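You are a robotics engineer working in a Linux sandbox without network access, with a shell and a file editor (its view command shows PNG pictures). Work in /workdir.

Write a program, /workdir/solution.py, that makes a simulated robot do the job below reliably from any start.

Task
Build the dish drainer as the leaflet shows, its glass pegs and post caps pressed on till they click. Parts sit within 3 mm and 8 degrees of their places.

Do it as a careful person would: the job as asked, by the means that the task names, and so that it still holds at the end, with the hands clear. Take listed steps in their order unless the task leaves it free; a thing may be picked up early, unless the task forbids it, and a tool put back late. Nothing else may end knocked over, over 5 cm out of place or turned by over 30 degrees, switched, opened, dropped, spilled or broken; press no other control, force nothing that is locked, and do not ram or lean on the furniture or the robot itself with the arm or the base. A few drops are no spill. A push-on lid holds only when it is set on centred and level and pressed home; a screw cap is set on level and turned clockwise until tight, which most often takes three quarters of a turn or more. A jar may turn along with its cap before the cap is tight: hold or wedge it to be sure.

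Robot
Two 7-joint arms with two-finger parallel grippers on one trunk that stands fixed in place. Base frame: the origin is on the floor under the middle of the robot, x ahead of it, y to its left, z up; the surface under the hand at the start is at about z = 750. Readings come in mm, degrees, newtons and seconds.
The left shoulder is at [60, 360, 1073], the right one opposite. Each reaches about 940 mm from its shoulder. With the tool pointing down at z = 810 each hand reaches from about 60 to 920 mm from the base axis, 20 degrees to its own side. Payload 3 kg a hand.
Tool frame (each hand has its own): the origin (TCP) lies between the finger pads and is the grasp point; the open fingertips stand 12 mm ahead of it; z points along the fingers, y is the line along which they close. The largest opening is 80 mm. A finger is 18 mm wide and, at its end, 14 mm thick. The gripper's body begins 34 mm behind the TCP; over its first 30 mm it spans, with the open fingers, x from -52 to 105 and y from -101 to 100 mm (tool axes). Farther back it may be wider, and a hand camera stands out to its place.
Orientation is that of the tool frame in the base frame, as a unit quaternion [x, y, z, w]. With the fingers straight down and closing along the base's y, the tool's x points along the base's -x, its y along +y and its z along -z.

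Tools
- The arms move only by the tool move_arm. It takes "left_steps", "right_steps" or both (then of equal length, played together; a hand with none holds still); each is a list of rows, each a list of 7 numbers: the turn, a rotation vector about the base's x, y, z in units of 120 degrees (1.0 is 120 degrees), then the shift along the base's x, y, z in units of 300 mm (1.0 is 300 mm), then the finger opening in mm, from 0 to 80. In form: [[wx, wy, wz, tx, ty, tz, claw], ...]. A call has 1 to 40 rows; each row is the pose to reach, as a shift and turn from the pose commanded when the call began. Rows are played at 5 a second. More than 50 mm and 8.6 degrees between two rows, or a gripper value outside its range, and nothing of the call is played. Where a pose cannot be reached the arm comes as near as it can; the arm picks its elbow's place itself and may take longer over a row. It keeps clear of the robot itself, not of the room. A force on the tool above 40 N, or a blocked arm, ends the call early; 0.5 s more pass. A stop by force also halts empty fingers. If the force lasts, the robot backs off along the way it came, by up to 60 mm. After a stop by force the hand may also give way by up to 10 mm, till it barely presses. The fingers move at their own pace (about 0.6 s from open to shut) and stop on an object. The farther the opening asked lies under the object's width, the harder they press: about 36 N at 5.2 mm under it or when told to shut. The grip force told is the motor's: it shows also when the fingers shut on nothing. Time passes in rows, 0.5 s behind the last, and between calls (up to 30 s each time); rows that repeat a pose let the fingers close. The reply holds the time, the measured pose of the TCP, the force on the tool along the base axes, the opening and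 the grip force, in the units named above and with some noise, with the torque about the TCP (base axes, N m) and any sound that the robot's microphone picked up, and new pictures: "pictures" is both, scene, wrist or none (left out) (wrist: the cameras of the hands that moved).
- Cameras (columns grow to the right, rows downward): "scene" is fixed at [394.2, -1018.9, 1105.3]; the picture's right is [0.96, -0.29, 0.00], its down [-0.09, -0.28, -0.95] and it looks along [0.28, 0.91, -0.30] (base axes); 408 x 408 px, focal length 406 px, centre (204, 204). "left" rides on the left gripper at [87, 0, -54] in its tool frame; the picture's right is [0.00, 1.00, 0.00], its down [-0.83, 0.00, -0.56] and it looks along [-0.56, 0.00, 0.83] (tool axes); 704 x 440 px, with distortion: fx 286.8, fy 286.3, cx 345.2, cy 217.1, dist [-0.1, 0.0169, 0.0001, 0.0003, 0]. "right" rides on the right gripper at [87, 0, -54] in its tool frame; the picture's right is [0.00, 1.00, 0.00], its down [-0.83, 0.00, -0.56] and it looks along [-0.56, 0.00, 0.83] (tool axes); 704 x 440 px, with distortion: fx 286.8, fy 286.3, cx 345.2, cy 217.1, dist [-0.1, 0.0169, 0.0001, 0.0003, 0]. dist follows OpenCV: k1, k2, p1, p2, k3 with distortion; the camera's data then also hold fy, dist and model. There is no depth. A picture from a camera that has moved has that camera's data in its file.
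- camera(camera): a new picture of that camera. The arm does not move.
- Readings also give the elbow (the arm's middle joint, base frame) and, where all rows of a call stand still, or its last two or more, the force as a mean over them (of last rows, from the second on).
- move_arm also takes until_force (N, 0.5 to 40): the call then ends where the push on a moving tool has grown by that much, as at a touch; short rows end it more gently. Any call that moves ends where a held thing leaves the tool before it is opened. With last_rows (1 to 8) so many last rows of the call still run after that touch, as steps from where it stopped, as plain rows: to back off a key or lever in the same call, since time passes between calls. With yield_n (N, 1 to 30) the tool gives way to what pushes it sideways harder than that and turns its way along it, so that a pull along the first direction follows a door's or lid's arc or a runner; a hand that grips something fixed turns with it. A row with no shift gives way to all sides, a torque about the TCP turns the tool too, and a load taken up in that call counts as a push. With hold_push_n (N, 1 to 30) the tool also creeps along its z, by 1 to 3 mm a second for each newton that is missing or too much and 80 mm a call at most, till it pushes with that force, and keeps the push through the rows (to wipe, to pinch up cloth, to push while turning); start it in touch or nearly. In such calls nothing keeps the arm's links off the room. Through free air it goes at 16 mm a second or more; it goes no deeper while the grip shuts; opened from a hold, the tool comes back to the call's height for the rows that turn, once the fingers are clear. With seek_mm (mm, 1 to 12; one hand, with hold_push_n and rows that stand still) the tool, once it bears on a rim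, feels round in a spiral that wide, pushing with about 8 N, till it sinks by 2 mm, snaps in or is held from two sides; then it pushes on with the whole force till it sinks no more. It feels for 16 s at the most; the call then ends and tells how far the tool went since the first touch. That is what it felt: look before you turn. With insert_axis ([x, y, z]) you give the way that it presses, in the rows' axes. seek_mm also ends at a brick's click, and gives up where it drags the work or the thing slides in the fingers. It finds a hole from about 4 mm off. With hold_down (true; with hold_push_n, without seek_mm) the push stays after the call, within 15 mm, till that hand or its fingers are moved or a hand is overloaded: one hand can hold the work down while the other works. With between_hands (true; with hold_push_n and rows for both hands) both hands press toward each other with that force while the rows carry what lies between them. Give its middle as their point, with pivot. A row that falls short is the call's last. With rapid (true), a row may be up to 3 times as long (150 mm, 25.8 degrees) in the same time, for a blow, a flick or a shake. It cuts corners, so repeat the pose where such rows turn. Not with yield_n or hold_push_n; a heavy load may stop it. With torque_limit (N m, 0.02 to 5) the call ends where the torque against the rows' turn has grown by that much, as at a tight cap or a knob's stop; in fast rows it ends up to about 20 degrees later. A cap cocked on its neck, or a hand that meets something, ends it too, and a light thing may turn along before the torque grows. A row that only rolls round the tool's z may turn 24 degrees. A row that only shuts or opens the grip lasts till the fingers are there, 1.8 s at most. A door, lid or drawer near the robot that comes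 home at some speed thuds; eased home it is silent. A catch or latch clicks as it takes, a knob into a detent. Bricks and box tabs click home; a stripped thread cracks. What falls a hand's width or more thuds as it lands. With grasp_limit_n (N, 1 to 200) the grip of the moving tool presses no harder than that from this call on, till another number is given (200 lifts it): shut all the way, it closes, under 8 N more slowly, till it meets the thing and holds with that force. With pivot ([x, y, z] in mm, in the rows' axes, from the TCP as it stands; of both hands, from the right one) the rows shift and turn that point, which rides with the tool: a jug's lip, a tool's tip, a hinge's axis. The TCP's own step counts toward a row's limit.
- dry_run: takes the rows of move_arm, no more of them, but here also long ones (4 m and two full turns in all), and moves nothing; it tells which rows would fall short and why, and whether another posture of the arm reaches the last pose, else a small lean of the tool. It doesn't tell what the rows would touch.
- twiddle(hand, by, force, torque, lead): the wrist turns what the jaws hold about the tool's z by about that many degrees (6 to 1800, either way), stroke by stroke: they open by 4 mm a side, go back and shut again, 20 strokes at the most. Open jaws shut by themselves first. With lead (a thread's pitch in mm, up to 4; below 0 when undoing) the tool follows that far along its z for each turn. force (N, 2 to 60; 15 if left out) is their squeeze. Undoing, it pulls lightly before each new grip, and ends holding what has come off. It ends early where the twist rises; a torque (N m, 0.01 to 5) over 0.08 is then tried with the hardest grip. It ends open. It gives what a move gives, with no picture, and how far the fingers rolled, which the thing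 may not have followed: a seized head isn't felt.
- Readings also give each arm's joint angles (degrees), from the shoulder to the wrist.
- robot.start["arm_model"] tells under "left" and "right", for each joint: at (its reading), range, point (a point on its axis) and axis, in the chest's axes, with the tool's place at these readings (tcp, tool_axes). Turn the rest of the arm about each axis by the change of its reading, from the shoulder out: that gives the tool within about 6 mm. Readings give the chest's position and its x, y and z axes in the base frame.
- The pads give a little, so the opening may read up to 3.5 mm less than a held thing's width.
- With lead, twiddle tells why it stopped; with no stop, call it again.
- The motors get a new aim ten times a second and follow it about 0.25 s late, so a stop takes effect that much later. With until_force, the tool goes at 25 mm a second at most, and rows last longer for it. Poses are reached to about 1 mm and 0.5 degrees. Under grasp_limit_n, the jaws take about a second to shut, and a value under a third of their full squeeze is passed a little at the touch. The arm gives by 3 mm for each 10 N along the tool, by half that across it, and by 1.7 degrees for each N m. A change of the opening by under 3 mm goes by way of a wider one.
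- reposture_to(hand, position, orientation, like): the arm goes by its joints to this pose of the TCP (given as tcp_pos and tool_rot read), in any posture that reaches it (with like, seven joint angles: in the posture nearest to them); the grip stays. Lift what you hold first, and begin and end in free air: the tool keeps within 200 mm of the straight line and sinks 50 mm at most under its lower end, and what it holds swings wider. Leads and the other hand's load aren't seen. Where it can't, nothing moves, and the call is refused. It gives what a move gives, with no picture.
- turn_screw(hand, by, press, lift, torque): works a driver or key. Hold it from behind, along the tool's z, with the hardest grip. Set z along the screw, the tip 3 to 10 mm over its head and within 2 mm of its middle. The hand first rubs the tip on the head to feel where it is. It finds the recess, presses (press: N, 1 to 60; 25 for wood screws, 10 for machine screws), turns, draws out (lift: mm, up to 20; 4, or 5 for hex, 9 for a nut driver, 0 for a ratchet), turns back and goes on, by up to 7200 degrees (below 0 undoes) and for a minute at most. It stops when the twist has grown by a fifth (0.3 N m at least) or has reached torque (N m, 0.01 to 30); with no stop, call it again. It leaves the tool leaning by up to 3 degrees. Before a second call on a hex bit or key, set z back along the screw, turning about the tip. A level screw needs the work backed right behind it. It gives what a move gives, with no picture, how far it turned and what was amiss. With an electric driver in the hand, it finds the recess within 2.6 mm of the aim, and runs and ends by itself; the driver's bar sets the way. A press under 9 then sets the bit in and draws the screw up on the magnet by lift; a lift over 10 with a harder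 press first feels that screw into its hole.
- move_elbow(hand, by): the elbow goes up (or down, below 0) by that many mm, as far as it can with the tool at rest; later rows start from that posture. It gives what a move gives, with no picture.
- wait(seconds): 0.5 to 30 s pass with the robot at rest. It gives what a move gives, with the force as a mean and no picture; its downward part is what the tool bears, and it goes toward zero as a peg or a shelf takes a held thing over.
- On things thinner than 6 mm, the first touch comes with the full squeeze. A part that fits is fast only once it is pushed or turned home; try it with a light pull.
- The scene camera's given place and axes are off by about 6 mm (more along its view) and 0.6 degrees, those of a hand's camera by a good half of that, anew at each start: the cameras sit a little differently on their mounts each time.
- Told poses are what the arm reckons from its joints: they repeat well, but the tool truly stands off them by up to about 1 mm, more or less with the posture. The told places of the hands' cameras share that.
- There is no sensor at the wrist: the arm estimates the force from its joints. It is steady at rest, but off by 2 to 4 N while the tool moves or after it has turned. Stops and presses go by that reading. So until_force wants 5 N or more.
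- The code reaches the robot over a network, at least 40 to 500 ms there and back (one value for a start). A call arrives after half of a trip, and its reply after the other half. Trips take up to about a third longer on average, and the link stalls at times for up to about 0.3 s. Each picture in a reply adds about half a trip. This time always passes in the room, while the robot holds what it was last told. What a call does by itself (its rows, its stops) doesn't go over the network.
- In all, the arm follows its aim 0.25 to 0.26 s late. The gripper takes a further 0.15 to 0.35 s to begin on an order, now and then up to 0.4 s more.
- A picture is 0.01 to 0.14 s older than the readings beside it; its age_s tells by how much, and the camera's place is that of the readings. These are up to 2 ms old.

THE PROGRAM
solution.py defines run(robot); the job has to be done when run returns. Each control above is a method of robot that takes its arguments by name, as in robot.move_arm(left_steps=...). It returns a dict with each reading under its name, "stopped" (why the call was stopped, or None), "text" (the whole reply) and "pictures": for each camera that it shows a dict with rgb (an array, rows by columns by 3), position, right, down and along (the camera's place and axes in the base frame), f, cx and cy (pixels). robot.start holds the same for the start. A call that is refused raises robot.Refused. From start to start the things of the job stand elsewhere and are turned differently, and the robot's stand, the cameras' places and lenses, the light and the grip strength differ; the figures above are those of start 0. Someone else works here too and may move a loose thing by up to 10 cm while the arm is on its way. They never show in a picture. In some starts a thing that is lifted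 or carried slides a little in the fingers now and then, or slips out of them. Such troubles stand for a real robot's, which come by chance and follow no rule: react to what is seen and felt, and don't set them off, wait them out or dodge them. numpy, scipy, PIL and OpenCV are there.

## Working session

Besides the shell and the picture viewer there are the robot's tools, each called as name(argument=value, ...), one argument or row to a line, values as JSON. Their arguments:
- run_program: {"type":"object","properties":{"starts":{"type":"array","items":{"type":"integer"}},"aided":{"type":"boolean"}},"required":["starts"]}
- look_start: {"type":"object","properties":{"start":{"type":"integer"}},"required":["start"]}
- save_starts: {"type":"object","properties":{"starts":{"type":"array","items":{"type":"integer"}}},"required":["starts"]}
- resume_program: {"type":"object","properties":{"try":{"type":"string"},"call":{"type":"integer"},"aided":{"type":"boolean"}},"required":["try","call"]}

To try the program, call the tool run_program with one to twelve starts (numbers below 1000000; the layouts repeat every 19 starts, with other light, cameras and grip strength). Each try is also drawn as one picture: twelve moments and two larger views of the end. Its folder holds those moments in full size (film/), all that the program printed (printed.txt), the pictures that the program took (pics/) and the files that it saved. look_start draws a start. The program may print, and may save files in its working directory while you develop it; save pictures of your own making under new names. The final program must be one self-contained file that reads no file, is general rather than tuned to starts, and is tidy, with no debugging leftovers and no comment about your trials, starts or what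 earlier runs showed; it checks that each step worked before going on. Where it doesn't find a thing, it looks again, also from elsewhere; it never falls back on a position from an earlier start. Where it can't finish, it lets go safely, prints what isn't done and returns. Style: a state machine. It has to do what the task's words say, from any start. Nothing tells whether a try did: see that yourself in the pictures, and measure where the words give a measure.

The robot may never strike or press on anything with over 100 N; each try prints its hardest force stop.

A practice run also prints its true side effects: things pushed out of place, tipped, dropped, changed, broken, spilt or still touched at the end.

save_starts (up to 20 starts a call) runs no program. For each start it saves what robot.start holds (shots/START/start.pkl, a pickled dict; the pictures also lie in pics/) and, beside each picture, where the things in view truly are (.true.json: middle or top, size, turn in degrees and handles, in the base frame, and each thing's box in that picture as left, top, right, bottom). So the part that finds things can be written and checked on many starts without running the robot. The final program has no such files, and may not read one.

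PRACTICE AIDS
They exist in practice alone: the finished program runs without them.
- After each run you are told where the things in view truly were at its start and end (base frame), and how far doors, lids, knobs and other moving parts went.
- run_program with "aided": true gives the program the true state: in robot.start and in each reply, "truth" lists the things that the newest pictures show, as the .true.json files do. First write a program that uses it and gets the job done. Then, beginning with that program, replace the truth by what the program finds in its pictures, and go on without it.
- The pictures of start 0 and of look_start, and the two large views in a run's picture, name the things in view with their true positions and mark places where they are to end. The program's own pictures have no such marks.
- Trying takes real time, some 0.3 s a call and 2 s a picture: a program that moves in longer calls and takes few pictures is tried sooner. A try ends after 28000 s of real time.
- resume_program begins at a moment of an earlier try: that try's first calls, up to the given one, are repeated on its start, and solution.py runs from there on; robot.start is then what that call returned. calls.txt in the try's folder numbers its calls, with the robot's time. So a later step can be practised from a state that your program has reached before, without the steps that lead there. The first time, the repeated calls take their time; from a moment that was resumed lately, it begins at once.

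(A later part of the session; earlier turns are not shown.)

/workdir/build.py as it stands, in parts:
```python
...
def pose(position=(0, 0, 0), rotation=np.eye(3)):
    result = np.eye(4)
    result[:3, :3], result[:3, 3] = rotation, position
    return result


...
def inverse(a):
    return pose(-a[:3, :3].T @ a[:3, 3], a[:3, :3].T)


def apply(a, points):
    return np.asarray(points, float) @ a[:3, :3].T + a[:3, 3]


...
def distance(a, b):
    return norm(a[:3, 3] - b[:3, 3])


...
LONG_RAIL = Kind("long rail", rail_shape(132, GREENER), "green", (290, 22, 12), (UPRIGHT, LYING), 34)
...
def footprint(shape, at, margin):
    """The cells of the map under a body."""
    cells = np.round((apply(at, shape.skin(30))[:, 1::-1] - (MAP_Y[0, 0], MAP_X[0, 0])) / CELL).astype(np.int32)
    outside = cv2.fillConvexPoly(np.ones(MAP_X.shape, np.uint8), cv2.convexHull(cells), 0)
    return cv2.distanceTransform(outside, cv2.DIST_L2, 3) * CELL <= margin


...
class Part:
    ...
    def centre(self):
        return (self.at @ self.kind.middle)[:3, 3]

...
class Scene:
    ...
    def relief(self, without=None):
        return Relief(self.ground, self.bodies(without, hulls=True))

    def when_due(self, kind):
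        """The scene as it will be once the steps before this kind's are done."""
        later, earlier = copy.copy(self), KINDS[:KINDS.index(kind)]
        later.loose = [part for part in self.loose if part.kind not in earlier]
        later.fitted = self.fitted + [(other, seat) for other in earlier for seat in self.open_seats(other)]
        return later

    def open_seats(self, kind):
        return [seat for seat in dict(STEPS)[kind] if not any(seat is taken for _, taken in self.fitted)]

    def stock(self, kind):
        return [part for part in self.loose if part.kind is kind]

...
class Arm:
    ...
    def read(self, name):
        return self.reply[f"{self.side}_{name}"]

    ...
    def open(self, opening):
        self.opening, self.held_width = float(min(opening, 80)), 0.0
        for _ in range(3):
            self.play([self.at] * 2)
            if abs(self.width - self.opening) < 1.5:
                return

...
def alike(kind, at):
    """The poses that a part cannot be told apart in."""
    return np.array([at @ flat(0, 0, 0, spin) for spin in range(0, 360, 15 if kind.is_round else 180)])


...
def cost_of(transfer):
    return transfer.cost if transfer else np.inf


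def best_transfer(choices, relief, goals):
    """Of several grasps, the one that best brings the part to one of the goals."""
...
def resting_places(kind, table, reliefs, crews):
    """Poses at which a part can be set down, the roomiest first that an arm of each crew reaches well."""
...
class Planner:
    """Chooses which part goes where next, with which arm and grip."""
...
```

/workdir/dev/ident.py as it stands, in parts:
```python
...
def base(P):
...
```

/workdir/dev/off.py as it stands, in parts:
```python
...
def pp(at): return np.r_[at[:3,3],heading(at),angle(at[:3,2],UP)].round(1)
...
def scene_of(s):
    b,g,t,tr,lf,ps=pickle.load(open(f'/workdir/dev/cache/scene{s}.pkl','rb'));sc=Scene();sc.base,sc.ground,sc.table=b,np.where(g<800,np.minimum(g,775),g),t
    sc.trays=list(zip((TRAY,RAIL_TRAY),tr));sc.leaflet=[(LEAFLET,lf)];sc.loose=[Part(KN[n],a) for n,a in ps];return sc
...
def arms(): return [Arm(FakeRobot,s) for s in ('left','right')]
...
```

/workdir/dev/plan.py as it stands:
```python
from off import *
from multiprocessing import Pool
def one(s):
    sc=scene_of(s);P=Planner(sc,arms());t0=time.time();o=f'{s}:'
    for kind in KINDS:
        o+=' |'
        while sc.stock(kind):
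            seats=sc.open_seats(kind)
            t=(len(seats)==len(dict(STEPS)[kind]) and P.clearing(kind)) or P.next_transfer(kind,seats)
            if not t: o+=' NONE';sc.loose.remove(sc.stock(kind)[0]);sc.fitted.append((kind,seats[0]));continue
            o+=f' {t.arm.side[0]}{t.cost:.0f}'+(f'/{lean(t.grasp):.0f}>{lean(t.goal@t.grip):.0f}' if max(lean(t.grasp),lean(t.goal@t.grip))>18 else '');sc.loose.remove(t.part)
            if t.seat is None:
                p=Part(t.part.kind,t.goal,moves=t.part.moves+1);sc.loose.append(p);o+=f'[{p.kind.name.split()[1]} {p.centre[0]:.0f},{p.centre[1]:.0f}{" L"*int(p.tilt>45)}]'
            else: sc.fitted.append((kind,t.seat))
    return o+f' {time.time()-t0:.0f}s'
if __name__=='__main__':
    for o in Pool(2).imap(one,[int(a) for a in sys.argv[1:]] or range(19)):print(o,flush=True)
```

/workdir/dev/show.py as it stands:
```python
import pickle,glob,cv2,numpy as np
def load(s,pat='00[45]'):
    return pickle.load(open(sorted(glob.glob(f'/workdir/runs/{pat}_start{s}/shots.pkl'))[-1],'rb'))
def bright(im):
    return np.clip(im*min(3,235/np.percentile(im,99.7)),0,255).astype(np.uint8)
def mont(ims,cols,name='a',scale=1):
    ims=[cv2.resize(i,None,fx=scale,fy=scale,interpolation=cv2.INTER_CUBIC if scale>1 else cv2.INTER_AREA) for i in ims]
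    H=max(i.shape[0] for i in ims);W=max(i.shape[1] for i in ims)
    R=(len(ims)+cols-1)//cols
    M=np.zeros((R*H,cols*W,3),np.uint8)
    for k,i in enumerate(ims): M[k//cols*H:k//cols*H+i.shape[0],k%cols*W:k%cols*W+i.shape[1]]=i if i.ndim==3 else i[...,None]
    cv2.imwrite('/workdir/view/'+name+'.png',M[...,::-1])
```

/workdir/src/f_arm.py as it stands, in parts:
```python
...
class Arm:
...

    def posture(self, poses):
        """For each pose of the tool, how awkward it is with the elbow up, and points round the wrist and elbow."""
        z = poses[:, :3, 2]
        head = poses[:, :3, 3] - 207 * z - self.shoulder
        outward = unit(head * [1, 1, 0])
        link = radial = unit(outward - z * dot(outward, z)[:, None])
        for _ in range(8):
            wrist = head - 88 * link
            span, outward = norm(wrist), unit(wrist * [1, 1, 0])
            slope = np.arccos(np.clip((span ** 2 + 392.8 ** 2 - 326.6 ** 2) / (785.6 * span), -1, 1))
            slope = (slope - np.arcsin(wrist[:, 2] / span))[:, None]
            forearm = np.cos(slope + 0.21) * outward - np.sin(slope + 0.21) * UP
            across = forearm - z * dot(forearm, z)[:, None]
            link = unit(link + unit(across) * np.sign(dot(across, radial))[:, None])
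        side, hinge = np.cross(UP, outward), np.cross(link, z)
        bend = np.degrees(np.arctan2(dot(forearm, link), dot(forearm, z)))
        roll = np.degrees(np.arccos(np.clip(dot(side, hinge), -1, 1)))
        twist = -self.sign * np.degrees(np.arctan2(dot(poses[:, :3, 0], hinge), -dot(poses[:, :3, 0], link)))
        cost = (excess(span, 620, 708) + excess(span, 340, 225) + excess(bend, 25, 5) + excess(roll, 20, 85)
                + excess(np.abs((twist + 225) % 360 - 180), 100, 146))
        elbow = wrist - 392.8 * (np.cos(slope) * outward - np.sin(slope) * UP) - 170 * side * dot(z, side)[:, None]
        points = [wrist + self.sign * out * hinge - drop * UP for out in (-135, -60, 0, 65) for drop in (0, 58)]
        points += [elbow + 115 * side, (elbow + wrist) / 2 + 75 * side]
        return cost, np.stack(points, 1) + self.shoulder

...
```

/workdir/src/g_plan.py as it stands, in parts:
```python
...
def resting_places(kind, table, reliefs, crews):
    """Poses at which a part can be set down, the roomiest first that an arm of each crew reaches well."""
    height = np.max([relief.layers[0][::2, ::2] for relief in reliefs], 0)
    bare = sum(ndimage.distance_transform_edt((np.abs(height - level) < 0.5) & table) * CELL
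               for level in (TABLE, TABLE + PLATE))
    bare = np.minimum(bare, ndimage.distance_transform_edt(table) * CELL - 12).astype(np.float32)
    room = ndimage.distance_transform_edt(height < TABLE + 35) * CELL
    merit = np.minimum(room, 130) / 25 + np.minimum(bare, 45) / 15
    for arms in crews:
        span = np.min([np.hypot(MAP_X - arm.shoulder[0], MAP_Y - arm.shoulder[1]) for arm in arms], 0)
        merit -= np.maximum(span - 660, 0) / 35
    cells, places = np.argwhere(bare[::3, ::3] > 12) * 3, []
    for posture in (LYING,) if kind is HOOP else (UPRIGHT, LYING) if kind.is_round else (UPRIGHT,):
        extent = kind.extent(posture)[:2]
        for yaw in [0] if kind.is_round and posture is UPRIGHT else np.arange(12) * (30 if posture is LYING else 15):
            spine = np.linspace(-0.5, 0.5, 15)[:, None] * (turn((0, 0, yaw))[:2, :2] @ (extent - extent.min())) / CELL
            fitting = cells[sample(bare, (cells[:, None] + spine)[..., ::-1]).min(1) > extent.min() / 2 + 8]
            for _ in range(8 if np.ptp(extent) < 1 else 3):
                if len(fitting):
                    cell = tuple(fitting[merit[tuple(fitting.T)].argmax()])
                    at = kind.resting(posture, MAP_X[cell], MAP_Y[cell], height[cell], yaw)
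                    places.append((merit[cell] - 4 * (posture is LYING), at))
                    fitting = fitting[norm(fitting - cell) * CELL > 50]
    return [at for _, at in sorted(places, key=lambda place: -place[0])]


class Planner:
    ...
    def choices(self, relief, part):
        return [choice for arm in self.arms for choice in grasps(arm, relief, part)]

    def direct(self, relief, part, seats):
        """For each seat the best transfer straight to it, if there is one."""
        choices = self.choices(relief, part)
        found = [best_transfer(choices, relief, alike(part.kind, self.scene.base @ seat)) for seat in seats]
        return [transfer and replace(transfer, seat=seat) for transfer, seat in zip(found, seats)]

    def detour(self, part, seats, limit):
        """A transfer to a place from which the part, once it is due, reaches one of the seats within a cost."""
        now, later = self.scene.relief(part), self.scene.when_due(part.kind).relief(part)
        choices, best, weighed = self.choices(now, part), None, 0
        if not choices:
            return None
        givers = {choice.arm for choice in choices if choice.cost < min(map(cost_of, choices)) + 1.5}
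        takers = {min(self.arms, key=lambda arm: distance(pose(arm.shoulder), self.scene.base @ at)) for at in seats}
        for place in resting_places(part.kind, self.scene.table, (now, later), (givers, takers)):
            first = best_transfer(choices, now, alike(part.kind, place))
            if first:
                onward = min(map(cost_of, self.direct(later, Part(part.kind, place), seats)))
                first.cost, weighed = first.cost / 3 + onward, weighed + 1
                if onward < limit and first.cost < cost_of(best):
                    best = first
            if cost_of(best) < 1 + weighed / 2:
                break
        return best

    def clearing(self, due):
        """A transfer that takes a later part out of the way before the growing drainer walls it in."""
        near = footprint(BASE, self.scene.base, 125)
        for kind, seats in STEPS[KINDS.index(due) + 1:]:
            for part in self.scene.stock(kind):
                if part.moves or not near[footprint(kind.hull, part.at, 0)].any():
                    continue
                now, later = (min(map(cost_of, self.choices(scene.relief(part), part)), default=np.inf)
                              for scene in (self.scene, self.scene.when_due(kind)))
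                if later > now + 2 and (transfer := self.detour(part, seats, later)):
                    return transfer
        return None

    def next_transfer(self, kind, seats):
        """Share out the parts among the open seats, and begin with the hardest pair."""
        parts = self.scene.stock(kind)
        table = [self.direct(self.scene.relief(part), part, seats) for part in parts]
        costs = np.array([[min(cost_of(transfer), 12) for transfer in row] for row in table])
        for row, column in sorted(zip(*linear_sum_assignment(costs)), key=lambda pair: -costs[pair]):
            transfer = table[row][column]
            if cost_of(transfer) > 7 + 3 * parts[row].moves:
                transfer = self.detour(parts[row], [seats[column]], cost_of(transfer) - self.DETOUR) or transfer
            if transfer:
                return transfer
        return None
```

```bash
cd /workdir && python - <<'E'
p='src/g_plan.py';s=open(p).read()
a=s.index("    def clearing");b=s.index("    def next_transfer")
s=s[:a]+'''    def hemmed_in(self, part):
        return (footprint(BASE, self.scene.base, 125) & footprint(part.kind.hull, part.at, 0)).any()

    def clearing(self, due):
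        """A transfer that brings a later part to a better place while there is still room to get at it."""
        for kind, seats in STEPS[KINDS.index(due) + 1:]:
            for part in self.scene.stock(kind):
                if not part.moves and (part.tilt > 20 or self.hemmed_in(part)):
                    now = min(map(cost_of, self.choices(self.scene.relief(part), part)), default=np.inf)
                    later = min(map(cost_of, self.direct(self.scene.when_due(kind).relief(part), part, seats)))
                    if later > now + 3 and (transfer := self.detour(part, seats, later - 2)):
                        return transfer
        return None

'''+s[b:]
s=s.replace('''        for row, column in sorted(zip(*linear_sum_assignment(costs)), key=lambda pair: -costs[pair]):''','''        gaps = [[max(np.abs(apply(inverse(self.scene.base), part.centre)[:2]) - (150, 95))] for part in parts]
        urgency = costs + np.maximum(125 - np.array(gaps), 0) / 10
        for row, column in sorted(zip(*linear_sum_assignment(costs)), key=lambda pair: -urgency[pair]):''')
s=s.replace('''    def hemmed_in(self, part):
        return (footprint(BASE, self.scene.base, 125) & footprint(part.kind.hull, part.at, 0)).any()
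''','''    def crowding(self, part):
        """How far a hand over the part may reach over the base."""
        return max(125 - max(np.abs(apply(inverse(self.scene.base), part.centre)[:2]) - (150, 95)), 0)
''').replace("self.hemmed_in(part)","self.crowding(part)").replace('''        gaps = [[max(np.abs(apply(inverse(self.scene.base), part.centre)[:2]) - (150, 95))] for part in parts]
        urgency = costs + np.maximum(125 - np.array(gaps), 0) / 10
''','''        urgency = costs + [[self.crowding(part) / 10] for part in parts]
''')
s=s.replace("np.maximum(span - 660, 0) / 35","np.maximum(span - 660, 0) / 25").replace("1 + weighed / 2","1 + weighed / 4")
open(p,'w').write(s)
E
cd dev; OMP_NUM_THREADS=1 timeout 570 python plan.py 11 18 12 0
```

```text
11: | l7/34>3[cup 515,135 L] r1[rail 620,-412] l1[cap 665,615] l1 l4 l4 l4 l4 | l1 l0 | r6/60>30 | l1 l0 l0 l0 | l2 r0 | r1 l0 | l2 r6/30>30 r4 l0 44s
18: | l5[rail 882,472] l1[cap 612,608] l2 l4 l4 l4 l4 | l1 l0 | r0 | l0 l0 l0 l0 | l4 r1 | r0 l0 | r4 r2 r0 l0 39s
12: | l6[cup 462,68 L] r1[rail 568,-412] r1[cap 470,-142] l1 l4 l4 l4 l4 | l1 l0 | r5/60>30 | l0 l0 l0 l0 | l1 r0 | l2 r0 | l0 r2 l0 31s
0: | r6[cap 560,-592 L] r4 r5 l4 r4 r3 | l1 l0 | l0 | r2 l2 l0 l0 | r1 r1 | r3 r0 | r6/45>45 r6/30>30 r3 r2 20s
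```

```bash
cd /workdir/dev && cat > t.py <<'E'
from off import *
s,K=18,LONG_RAIL
sc=scene_of(s);A=arms();P=Planner(sc,A)
part=max(sc.stock(K),key=lambda p:p.centre[1]);rel=sc.relief(part);lat=sc.when_due(K).relief(part);ch=P.choices(rel,part)
for a in resting_places(K,sc.table,(rel,lat),[A,A])[:14]:
    print(pp(a)[[0,1,3]].round(),np.round(cost_of(best_transfer(ch,rel,alike(K,a))),1),np.round([cost_of(t) for t in P.direct(lat,Part(K,a),sc.open_seats(K))],1))
print([pp(p.at).round().tolist() for p in sc.loose[-9:]])
E
OMP_NUM_THREADS=1 timeout 550 python t.py
```

```text
[605. 638.  30.] inf [inf inf]
[ 568. -420.    0.] 5.5 [0.3 3.9]
[552. 608.  30.] inf [5.1 5.1]
[568. 578. 165.] inf [0.1 0.1]
[605. 668.  15.] inf [inf inf]
[612. 548.   0.] inf [inf inf]
[ 755. -270.   15.] 7.7 [4.  6.5]
[605. 458.   0.] inf [3.1 4.9]
[778. 270.  75.] 3.3 [inf inf]
[785. 375.  90.] inf [inf inf]
[785. 270.  90.] inf [inf inf]
[792. 352.  75.] 5.2 [4.6 4.6]
[792. 322.  90.] inf [inf inf]
[ 808. -255.   15.] 8.6 [3.4 inf]
[[598.0, -57.0, 765.0, 176.0, 0.0], [594.0, -109.0, 765.0, 176.0, 0.0], [530.0, -164.0, 766.0, 176.0, 0.0], [589.0, -313.0, 759.0, 100.0, 5.0], [471.0, 140.0, 750.0, -32.0, 0.0], [767.0, 105.0, 749.0, -10.0, 0.0], [830.0, -121.0, 750.0, 6.0, 0.0], [820.0, -170.0, 749.0, -5.0, 0.0], [717.0, -196.0, 758.0, 0.0, 0.0]]
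```

```bash
cd /workdir && python - <<'E'
p='src/g_plan.py';s=open(p).read()
s=s.replace('''        takers = {min(self.arms, key=lambda arm: distance(pose(arm.shoulder), self.scene.base @ at)) for at in seats}
''','''        spans = {arm: min(arm.span(*(self.scene.base @ seat)[:2, 3]) for seat in seats) for arm in self.arms}
        takers = [arm for arm in self.arms if spans[arm] <= max(min(spans.values()), 720)]
''').replace('''        span = np.min([np.hypot(MAP_X - arm.shoulder[0], MAP_Y - arm.shoulder[1]) for arm in arms], 0)
        merit -= np.maximum(span - 660, 0) / 25
''','''        merit -= np.maximum(np.min([arm.span(MAP_X, MAP_Y) for arm in arms], 0) - 660, 0) / 25
''')
open(p,'w').write(s)
p='src/f_arm.py';s=open(p).read()
s=s.replace('''    def posture(self, poses):''','''    def span(self, x, y):
        return np.hypot(x - self.shoulder[0], y - self.shoulder[1])

    def posture(self, poses):''')
open(p,'w').write(s)
E
head -c 3500 runs/006_start4/printed.txt; grep -c . runs/006_start4/printed.txt; grep -A12 "== post cap" runs/006_start4/printed.txt | head -30 | cut -c1-220
```

```text
== plate hoop [452. 215. 758.]
at t 38.2 err [ 0.1  0.7 -0.4] [-0.1  0.1  0.2] F [4.0, -0.9, 1.4] w 27.8 0.1 None []
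grip t 39.8 err [-0.7 -1.  -0.1] [ 0.4 -0.2 -0.1] F [4.6, -0.4, 1.3] w 5.0 44.0 None [('left_mean force', [4.44, -0.37, 1.28]), ('right_mean force', [0.84, 0.13, -0.61])]
lift t 41.6 err [0.3 0.6 0.5] [-0.2  0.1  0.1] F [3.9, -0.8, -0.6] w 5.0 43.6 None []
down t 57.0 err [ 0.3 -0.7  4.5] [0.2 0.1 0. ] F [0.8, 0.3, 3.3] w 5.0 43.4 stopped in row 7 (left hand): the force on the tool changed by as much as was asked; the commanded pose now lies on the row's line, as far along as the tool got [('stopped in row 7 (left hand)', "the force on the tool changed by as much as was asked; the commanded pose now lies on the row's line, as far along as the tool got")]
open t 58.8 err [0. 0. 0.] [0. 0. 0.] F [0.8, -0.2, 2.2] w 13.0 0.1 None [('left_mean force', [0.79, -0.06, 2.24]), ('right_mean force', [-0.86, -1.67, -3.41])]
== plate hoop [497. 216. 758.]
at t 74.6 err [-0.3 -0.8 -0.8] [ 0.  -0.2 -0.2] F [1.2, 1.3, 1.1] w 28.0 0.1 None []
grip t 76.2 err [0.3 0.5 0.1] [-0.4  0.2 -0. ] F [0.9, 0.2, 2.0] w 5.0 44.2 None [('left_mean force', [1.1, 0.34, 1.84]), ('right_mean force', [1.25, -0.41, -1.94])]
lift t 78.0 err [-1.   0.3  0.5] [0.2 0.  0.1] F [2.4, 0.1, -0.5] w 5.0 44.2 None []
down t 93.0 err [ 0.4 -0.1 16.5] [-0.1  0.1  0.2] F [-1.6, 1.1, -0.7] w 5.0 43.7 stopped in row 5 (left hand): the force on the tool changed by as much as was asked; the commanded pose now lies on the row's line, as far along as the tool got [('stopped in row 5 (left hand)', "the force on the tool changed by as much as was asked; the commanded pose now lies on the row's line, as far along as the tool got")]
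seek t 107.4 err [-10.9   1.6 -12.6] [-0.2 -1.4 -0.3] F [6.7, -6.0, 7.7] w 5.0 43.8 None [('left_mean force', [-1.57, -0.11, 6.98]), ('right_mean force', [0.73, -2.46, -2.46]), ('the left tool went since the first touch', [-11.1, 1.7, -0.3])]
  left [-10.48   1.49   0.87]
open t 109.9 err [ 0.6 -0.1 -0.1] [0. 0. 0.] F [-1.4, -0.3, -0.7] w 13.2 0.2 None [('left_mean force', [-1.16, -0.24, -0.56]), ('right_mean force', [0.71, -2.19, -3.01])]
== plate hoop [542. 217. 758.]
at t 126.0 err [0.5 0.6 0.6] [-0.2  0.2 -0. ] F [-1.9, 0.1, 0.0] w 28.0 0.1 None []
grip t 127.6 err [-0.1 -0.1 -0.1] [ 0.6 -0.4 -0. ] F [-0.4, -0.1, -0.1] w 5.0 43.9 None [('left_mean force', [-0.89, -0.01, -0.03]), ('right_mean force', [1.58, 0.35, -1.48])]
lift t 129.2 err [-0.6 -0.1 -1.1] [-0.1  0.2 -0. ] F [-0.8, -0.6, -0.8] w 5.0 44.1 None []
down t 143.9 err [ 0.1  0.  19.1] [ 0.1 -0.2 -0.1] F [-0.2, 0.9, 1.8] w 5.0 44.7 stopped in row 4 (left hand): the force on the tool changed by as much as was asked; the commanded pose now lies on the row's line, as far along as the tool got [('stopped in row 4 (left hand)', "the force on the tool changed by as much as was asked; the commanded pose now lies on the row's line, as far along as the tool got")]
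seek t 150.7 err [  2.9  -1.2 -14. ] [-0.1 -0.1 -0. ] F [0.1, 0.0, 1.7] w 5.0 43.7 stopped in row 4 (left hand): it sank and bears again, or is held from two sides; the commanded pose is now the measured one [('left_mean force', [0.02, -0.17, 8.29]), ('right_mean force', [1.01, -1.53, -2.31]), ('the left tool went since the first touch', [2.9, -1.5, -14.0]), ('stopped in row 4 (left hand)', 'it sank and bears again, or is held from two sides; the commanded pose is now the measured one')]
  left [ 3.   -1.15  2.07]
open t 152.5 err [-0.1  183
== post cap [ 617.7 -402.4  753.8]
None t 746.3 err [-0.4  0.1  4.7] [-0.1  0.   0.3] F [-0.5, 4.6, 4.7] w 40.0 0.0 stopped in row 4 (right hand): the force on the tool passed its limit at 40 N (the readings are from after the stop); the commanded pose is
at t 747.3 err [-0.2  0.1  4.5] [0.3 0.  0.1] F [-6.7, 5.2, 17.2] w 40.2 0.2 None [('stops so far', '6, the hardest at 54 N')]
grip t 748.9 err [0.8 2.9 0.1] [ 0.1 -0.1 -0.1] F [-3.9, 9.8, 15.4] w 16.6 44.1 None [('left_mean force', [0.25, 0.76, 1.85]), ('right_mean force', [-4.3, 8.41, 15.48]), ('stops so far', '6, the hardest at 54 N')]
lift t 750.5 err [-0.7 -2.7 -4.4] [-0.5  0.5 -0.1] F [-0.9, 4.6, 3.7] w 16.6 43.9 None [('stops so far', '6, the hardest at 54 N')]
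down t 764.8 err [ 0.  -0.6 -0.4] [-0.1  0.   0.1] F [0.1, -0.5, 1.1] w 16.4 44.1 None [('stops so far', '6, the hardest at 54 N')]
press10 t 767.0 err [ -0.5   0.7 -11.6] [0. 0. 0.] F [0.4, -0.6, 1.9] w 16.4 44.4 None [('left_mean force', [-1.74, 2.15, 0.27]), ('right_mean force', [0.57, -0.18, 1.45]), ('stops so far', '6, the hardest at 54 N')]
  left [ -0.47   0.07 -15.03]
press20 t 769.2 err [  0.5   0.1 -24.1] [-0.  -0.  -0.1] F [0.0, -0.5, 1.7] w 16.4 44.1 None [('left_mean force', [-2.17, 2.21, 0.27]), ('right_mean force', [0.2, -0.27, 1.26]), ('stops so far', '6, the hardest at 54 N')
  left [  0.03   0.17 -39.13]
press30 t 771.4 err [ -0.1  -0.1 -33.9] [0. 0. 0.] F [0.7, -0.4, 1.8] w 16.4 44.1 None [('left_mean force', [-1.41, 2.56, 0.54]), ('right_mean force', [0.56, 0.13, 1.74]), ('stops so far', '6, the hardest at 54 N')]
  left [ -0.07   0.07 -73.03]
open t 773.2 err [0.1 0.  0. ] [0. 0. 0.] F [0.4, -0.3, 1.4] w 35.6 0.1 None [('left_mean force', [-2.23, 1.43, -0.62]), ('right_mean force', [0.47, -0.27, 1.41]), ('stops so far', '6, the hardest at 54 N')]
--
== post cap [ 562.6 -294.9  759.5]
at t 790.0 err [ 1.  -0.  -0.1] [-0.1  0.   0. ] F [0.8, -0.8, 0.8] w 39.6 0.1 None [('stops so far', '6, the hardest at 54 N')]
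grip t 791.6 err [-0.1  0.   0. ] [0. 0. 0.] F [0.5, -1.1, 0.8] w 20.2 44.0 None [('left_mean force', [-1.08, 1.07, 1.51]), ('right_mean force', [0.66, -0.91, 0.75]), ('stops so far', '6, the hardest at 54 N')]
lift t 793.5 err [-0.6 -0.8 -0.8] [-0.1  0.   0. ] F [0.8, -1.1, -0.8] w 20.2 43.7 None [('stops so far', '6, the hardest at 54 N')]
None t 806.2 err [  2.3   1.4 -50.5] [ 0.6 -0.3  0.4] F [-1.5, 2.9, 1.0] w 30.2 0.1 stopped in row 7 (left hand): the arm was blocked (forearm on something outside); the commanded pose is now the measured one [('the left
down t 807.8 err [-0.2  0.9 17.5] [ 0.   0.1 -0.1] F [0.0, -0.3, 2.8] w 20.0 43.8 stopped in row 3 (right hand): the force on the tool changed by as much as was asked; the commanded pose now lies on the row's line, as fa
seek t 825.0 err [-1.6  4.3 -2.9] [0.  0.1 0.1] F [0.5, -1.5, 7.4] w 20.0 44.1 None [('left_mean force', [-1.58, 1.64, 0.48]), ('right_mean force', [0.43, -0.34, 8.76]), ('the right tool went since the first touch', [-1.
  left [-1.79  5.21 11.57]
press10 t 827.2 err [ 0.3  0.2 -0.2] [ 0.1 -0.  -0. ] F [0.2, -1.9, 9.3] w 20.0 44.4 None [('left_mean force', [-2.3, 2.1, 0.64]), ('right_mean force', [0.32, -1.51, 9.5]), ('hardest press of base, trunk or arm so far', 
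  left [-1.49  5.41 11.37]
press20 t 829.4 err [ 0.1  0.7 -1.1] [ 0.2 -0.1 -0. ] F [0.2, -1.3, 19.0] w 20.0 44.3 None [('left_mean force', [-2.43, 1.95, 0.56]), ('right_mean force', [0.12, -1.63, 18.3]), ('hardest press of base, trunk or arm so fa
  left [-1.39  6.11 10.27]
press30 t 831.6 err [ 1.1  0.6 -0.8] [ 0.2 -0.2 -0.1] F [-0.8, -1.2, 29.1] w 20.0 43.8 None [('left_mean force', [-1.91, 2.38, 0.69]), ('right_mean force', [-1.17, -2.03, 28.42]), ('hardest press of base, trunk or arm so
--
== post cap [ 609.6 -294.   759.6]
None t 849.7 err [-0.1 -0.   6.6] [ 0.3 -0.1  0.1] F [1.5, -1.6, 0.3] w 40.0 0.0 stopped in row 4 (right hand): the force on the tool passed its limit at 40 N (the readings are from after the stop); the commanded pose is
```

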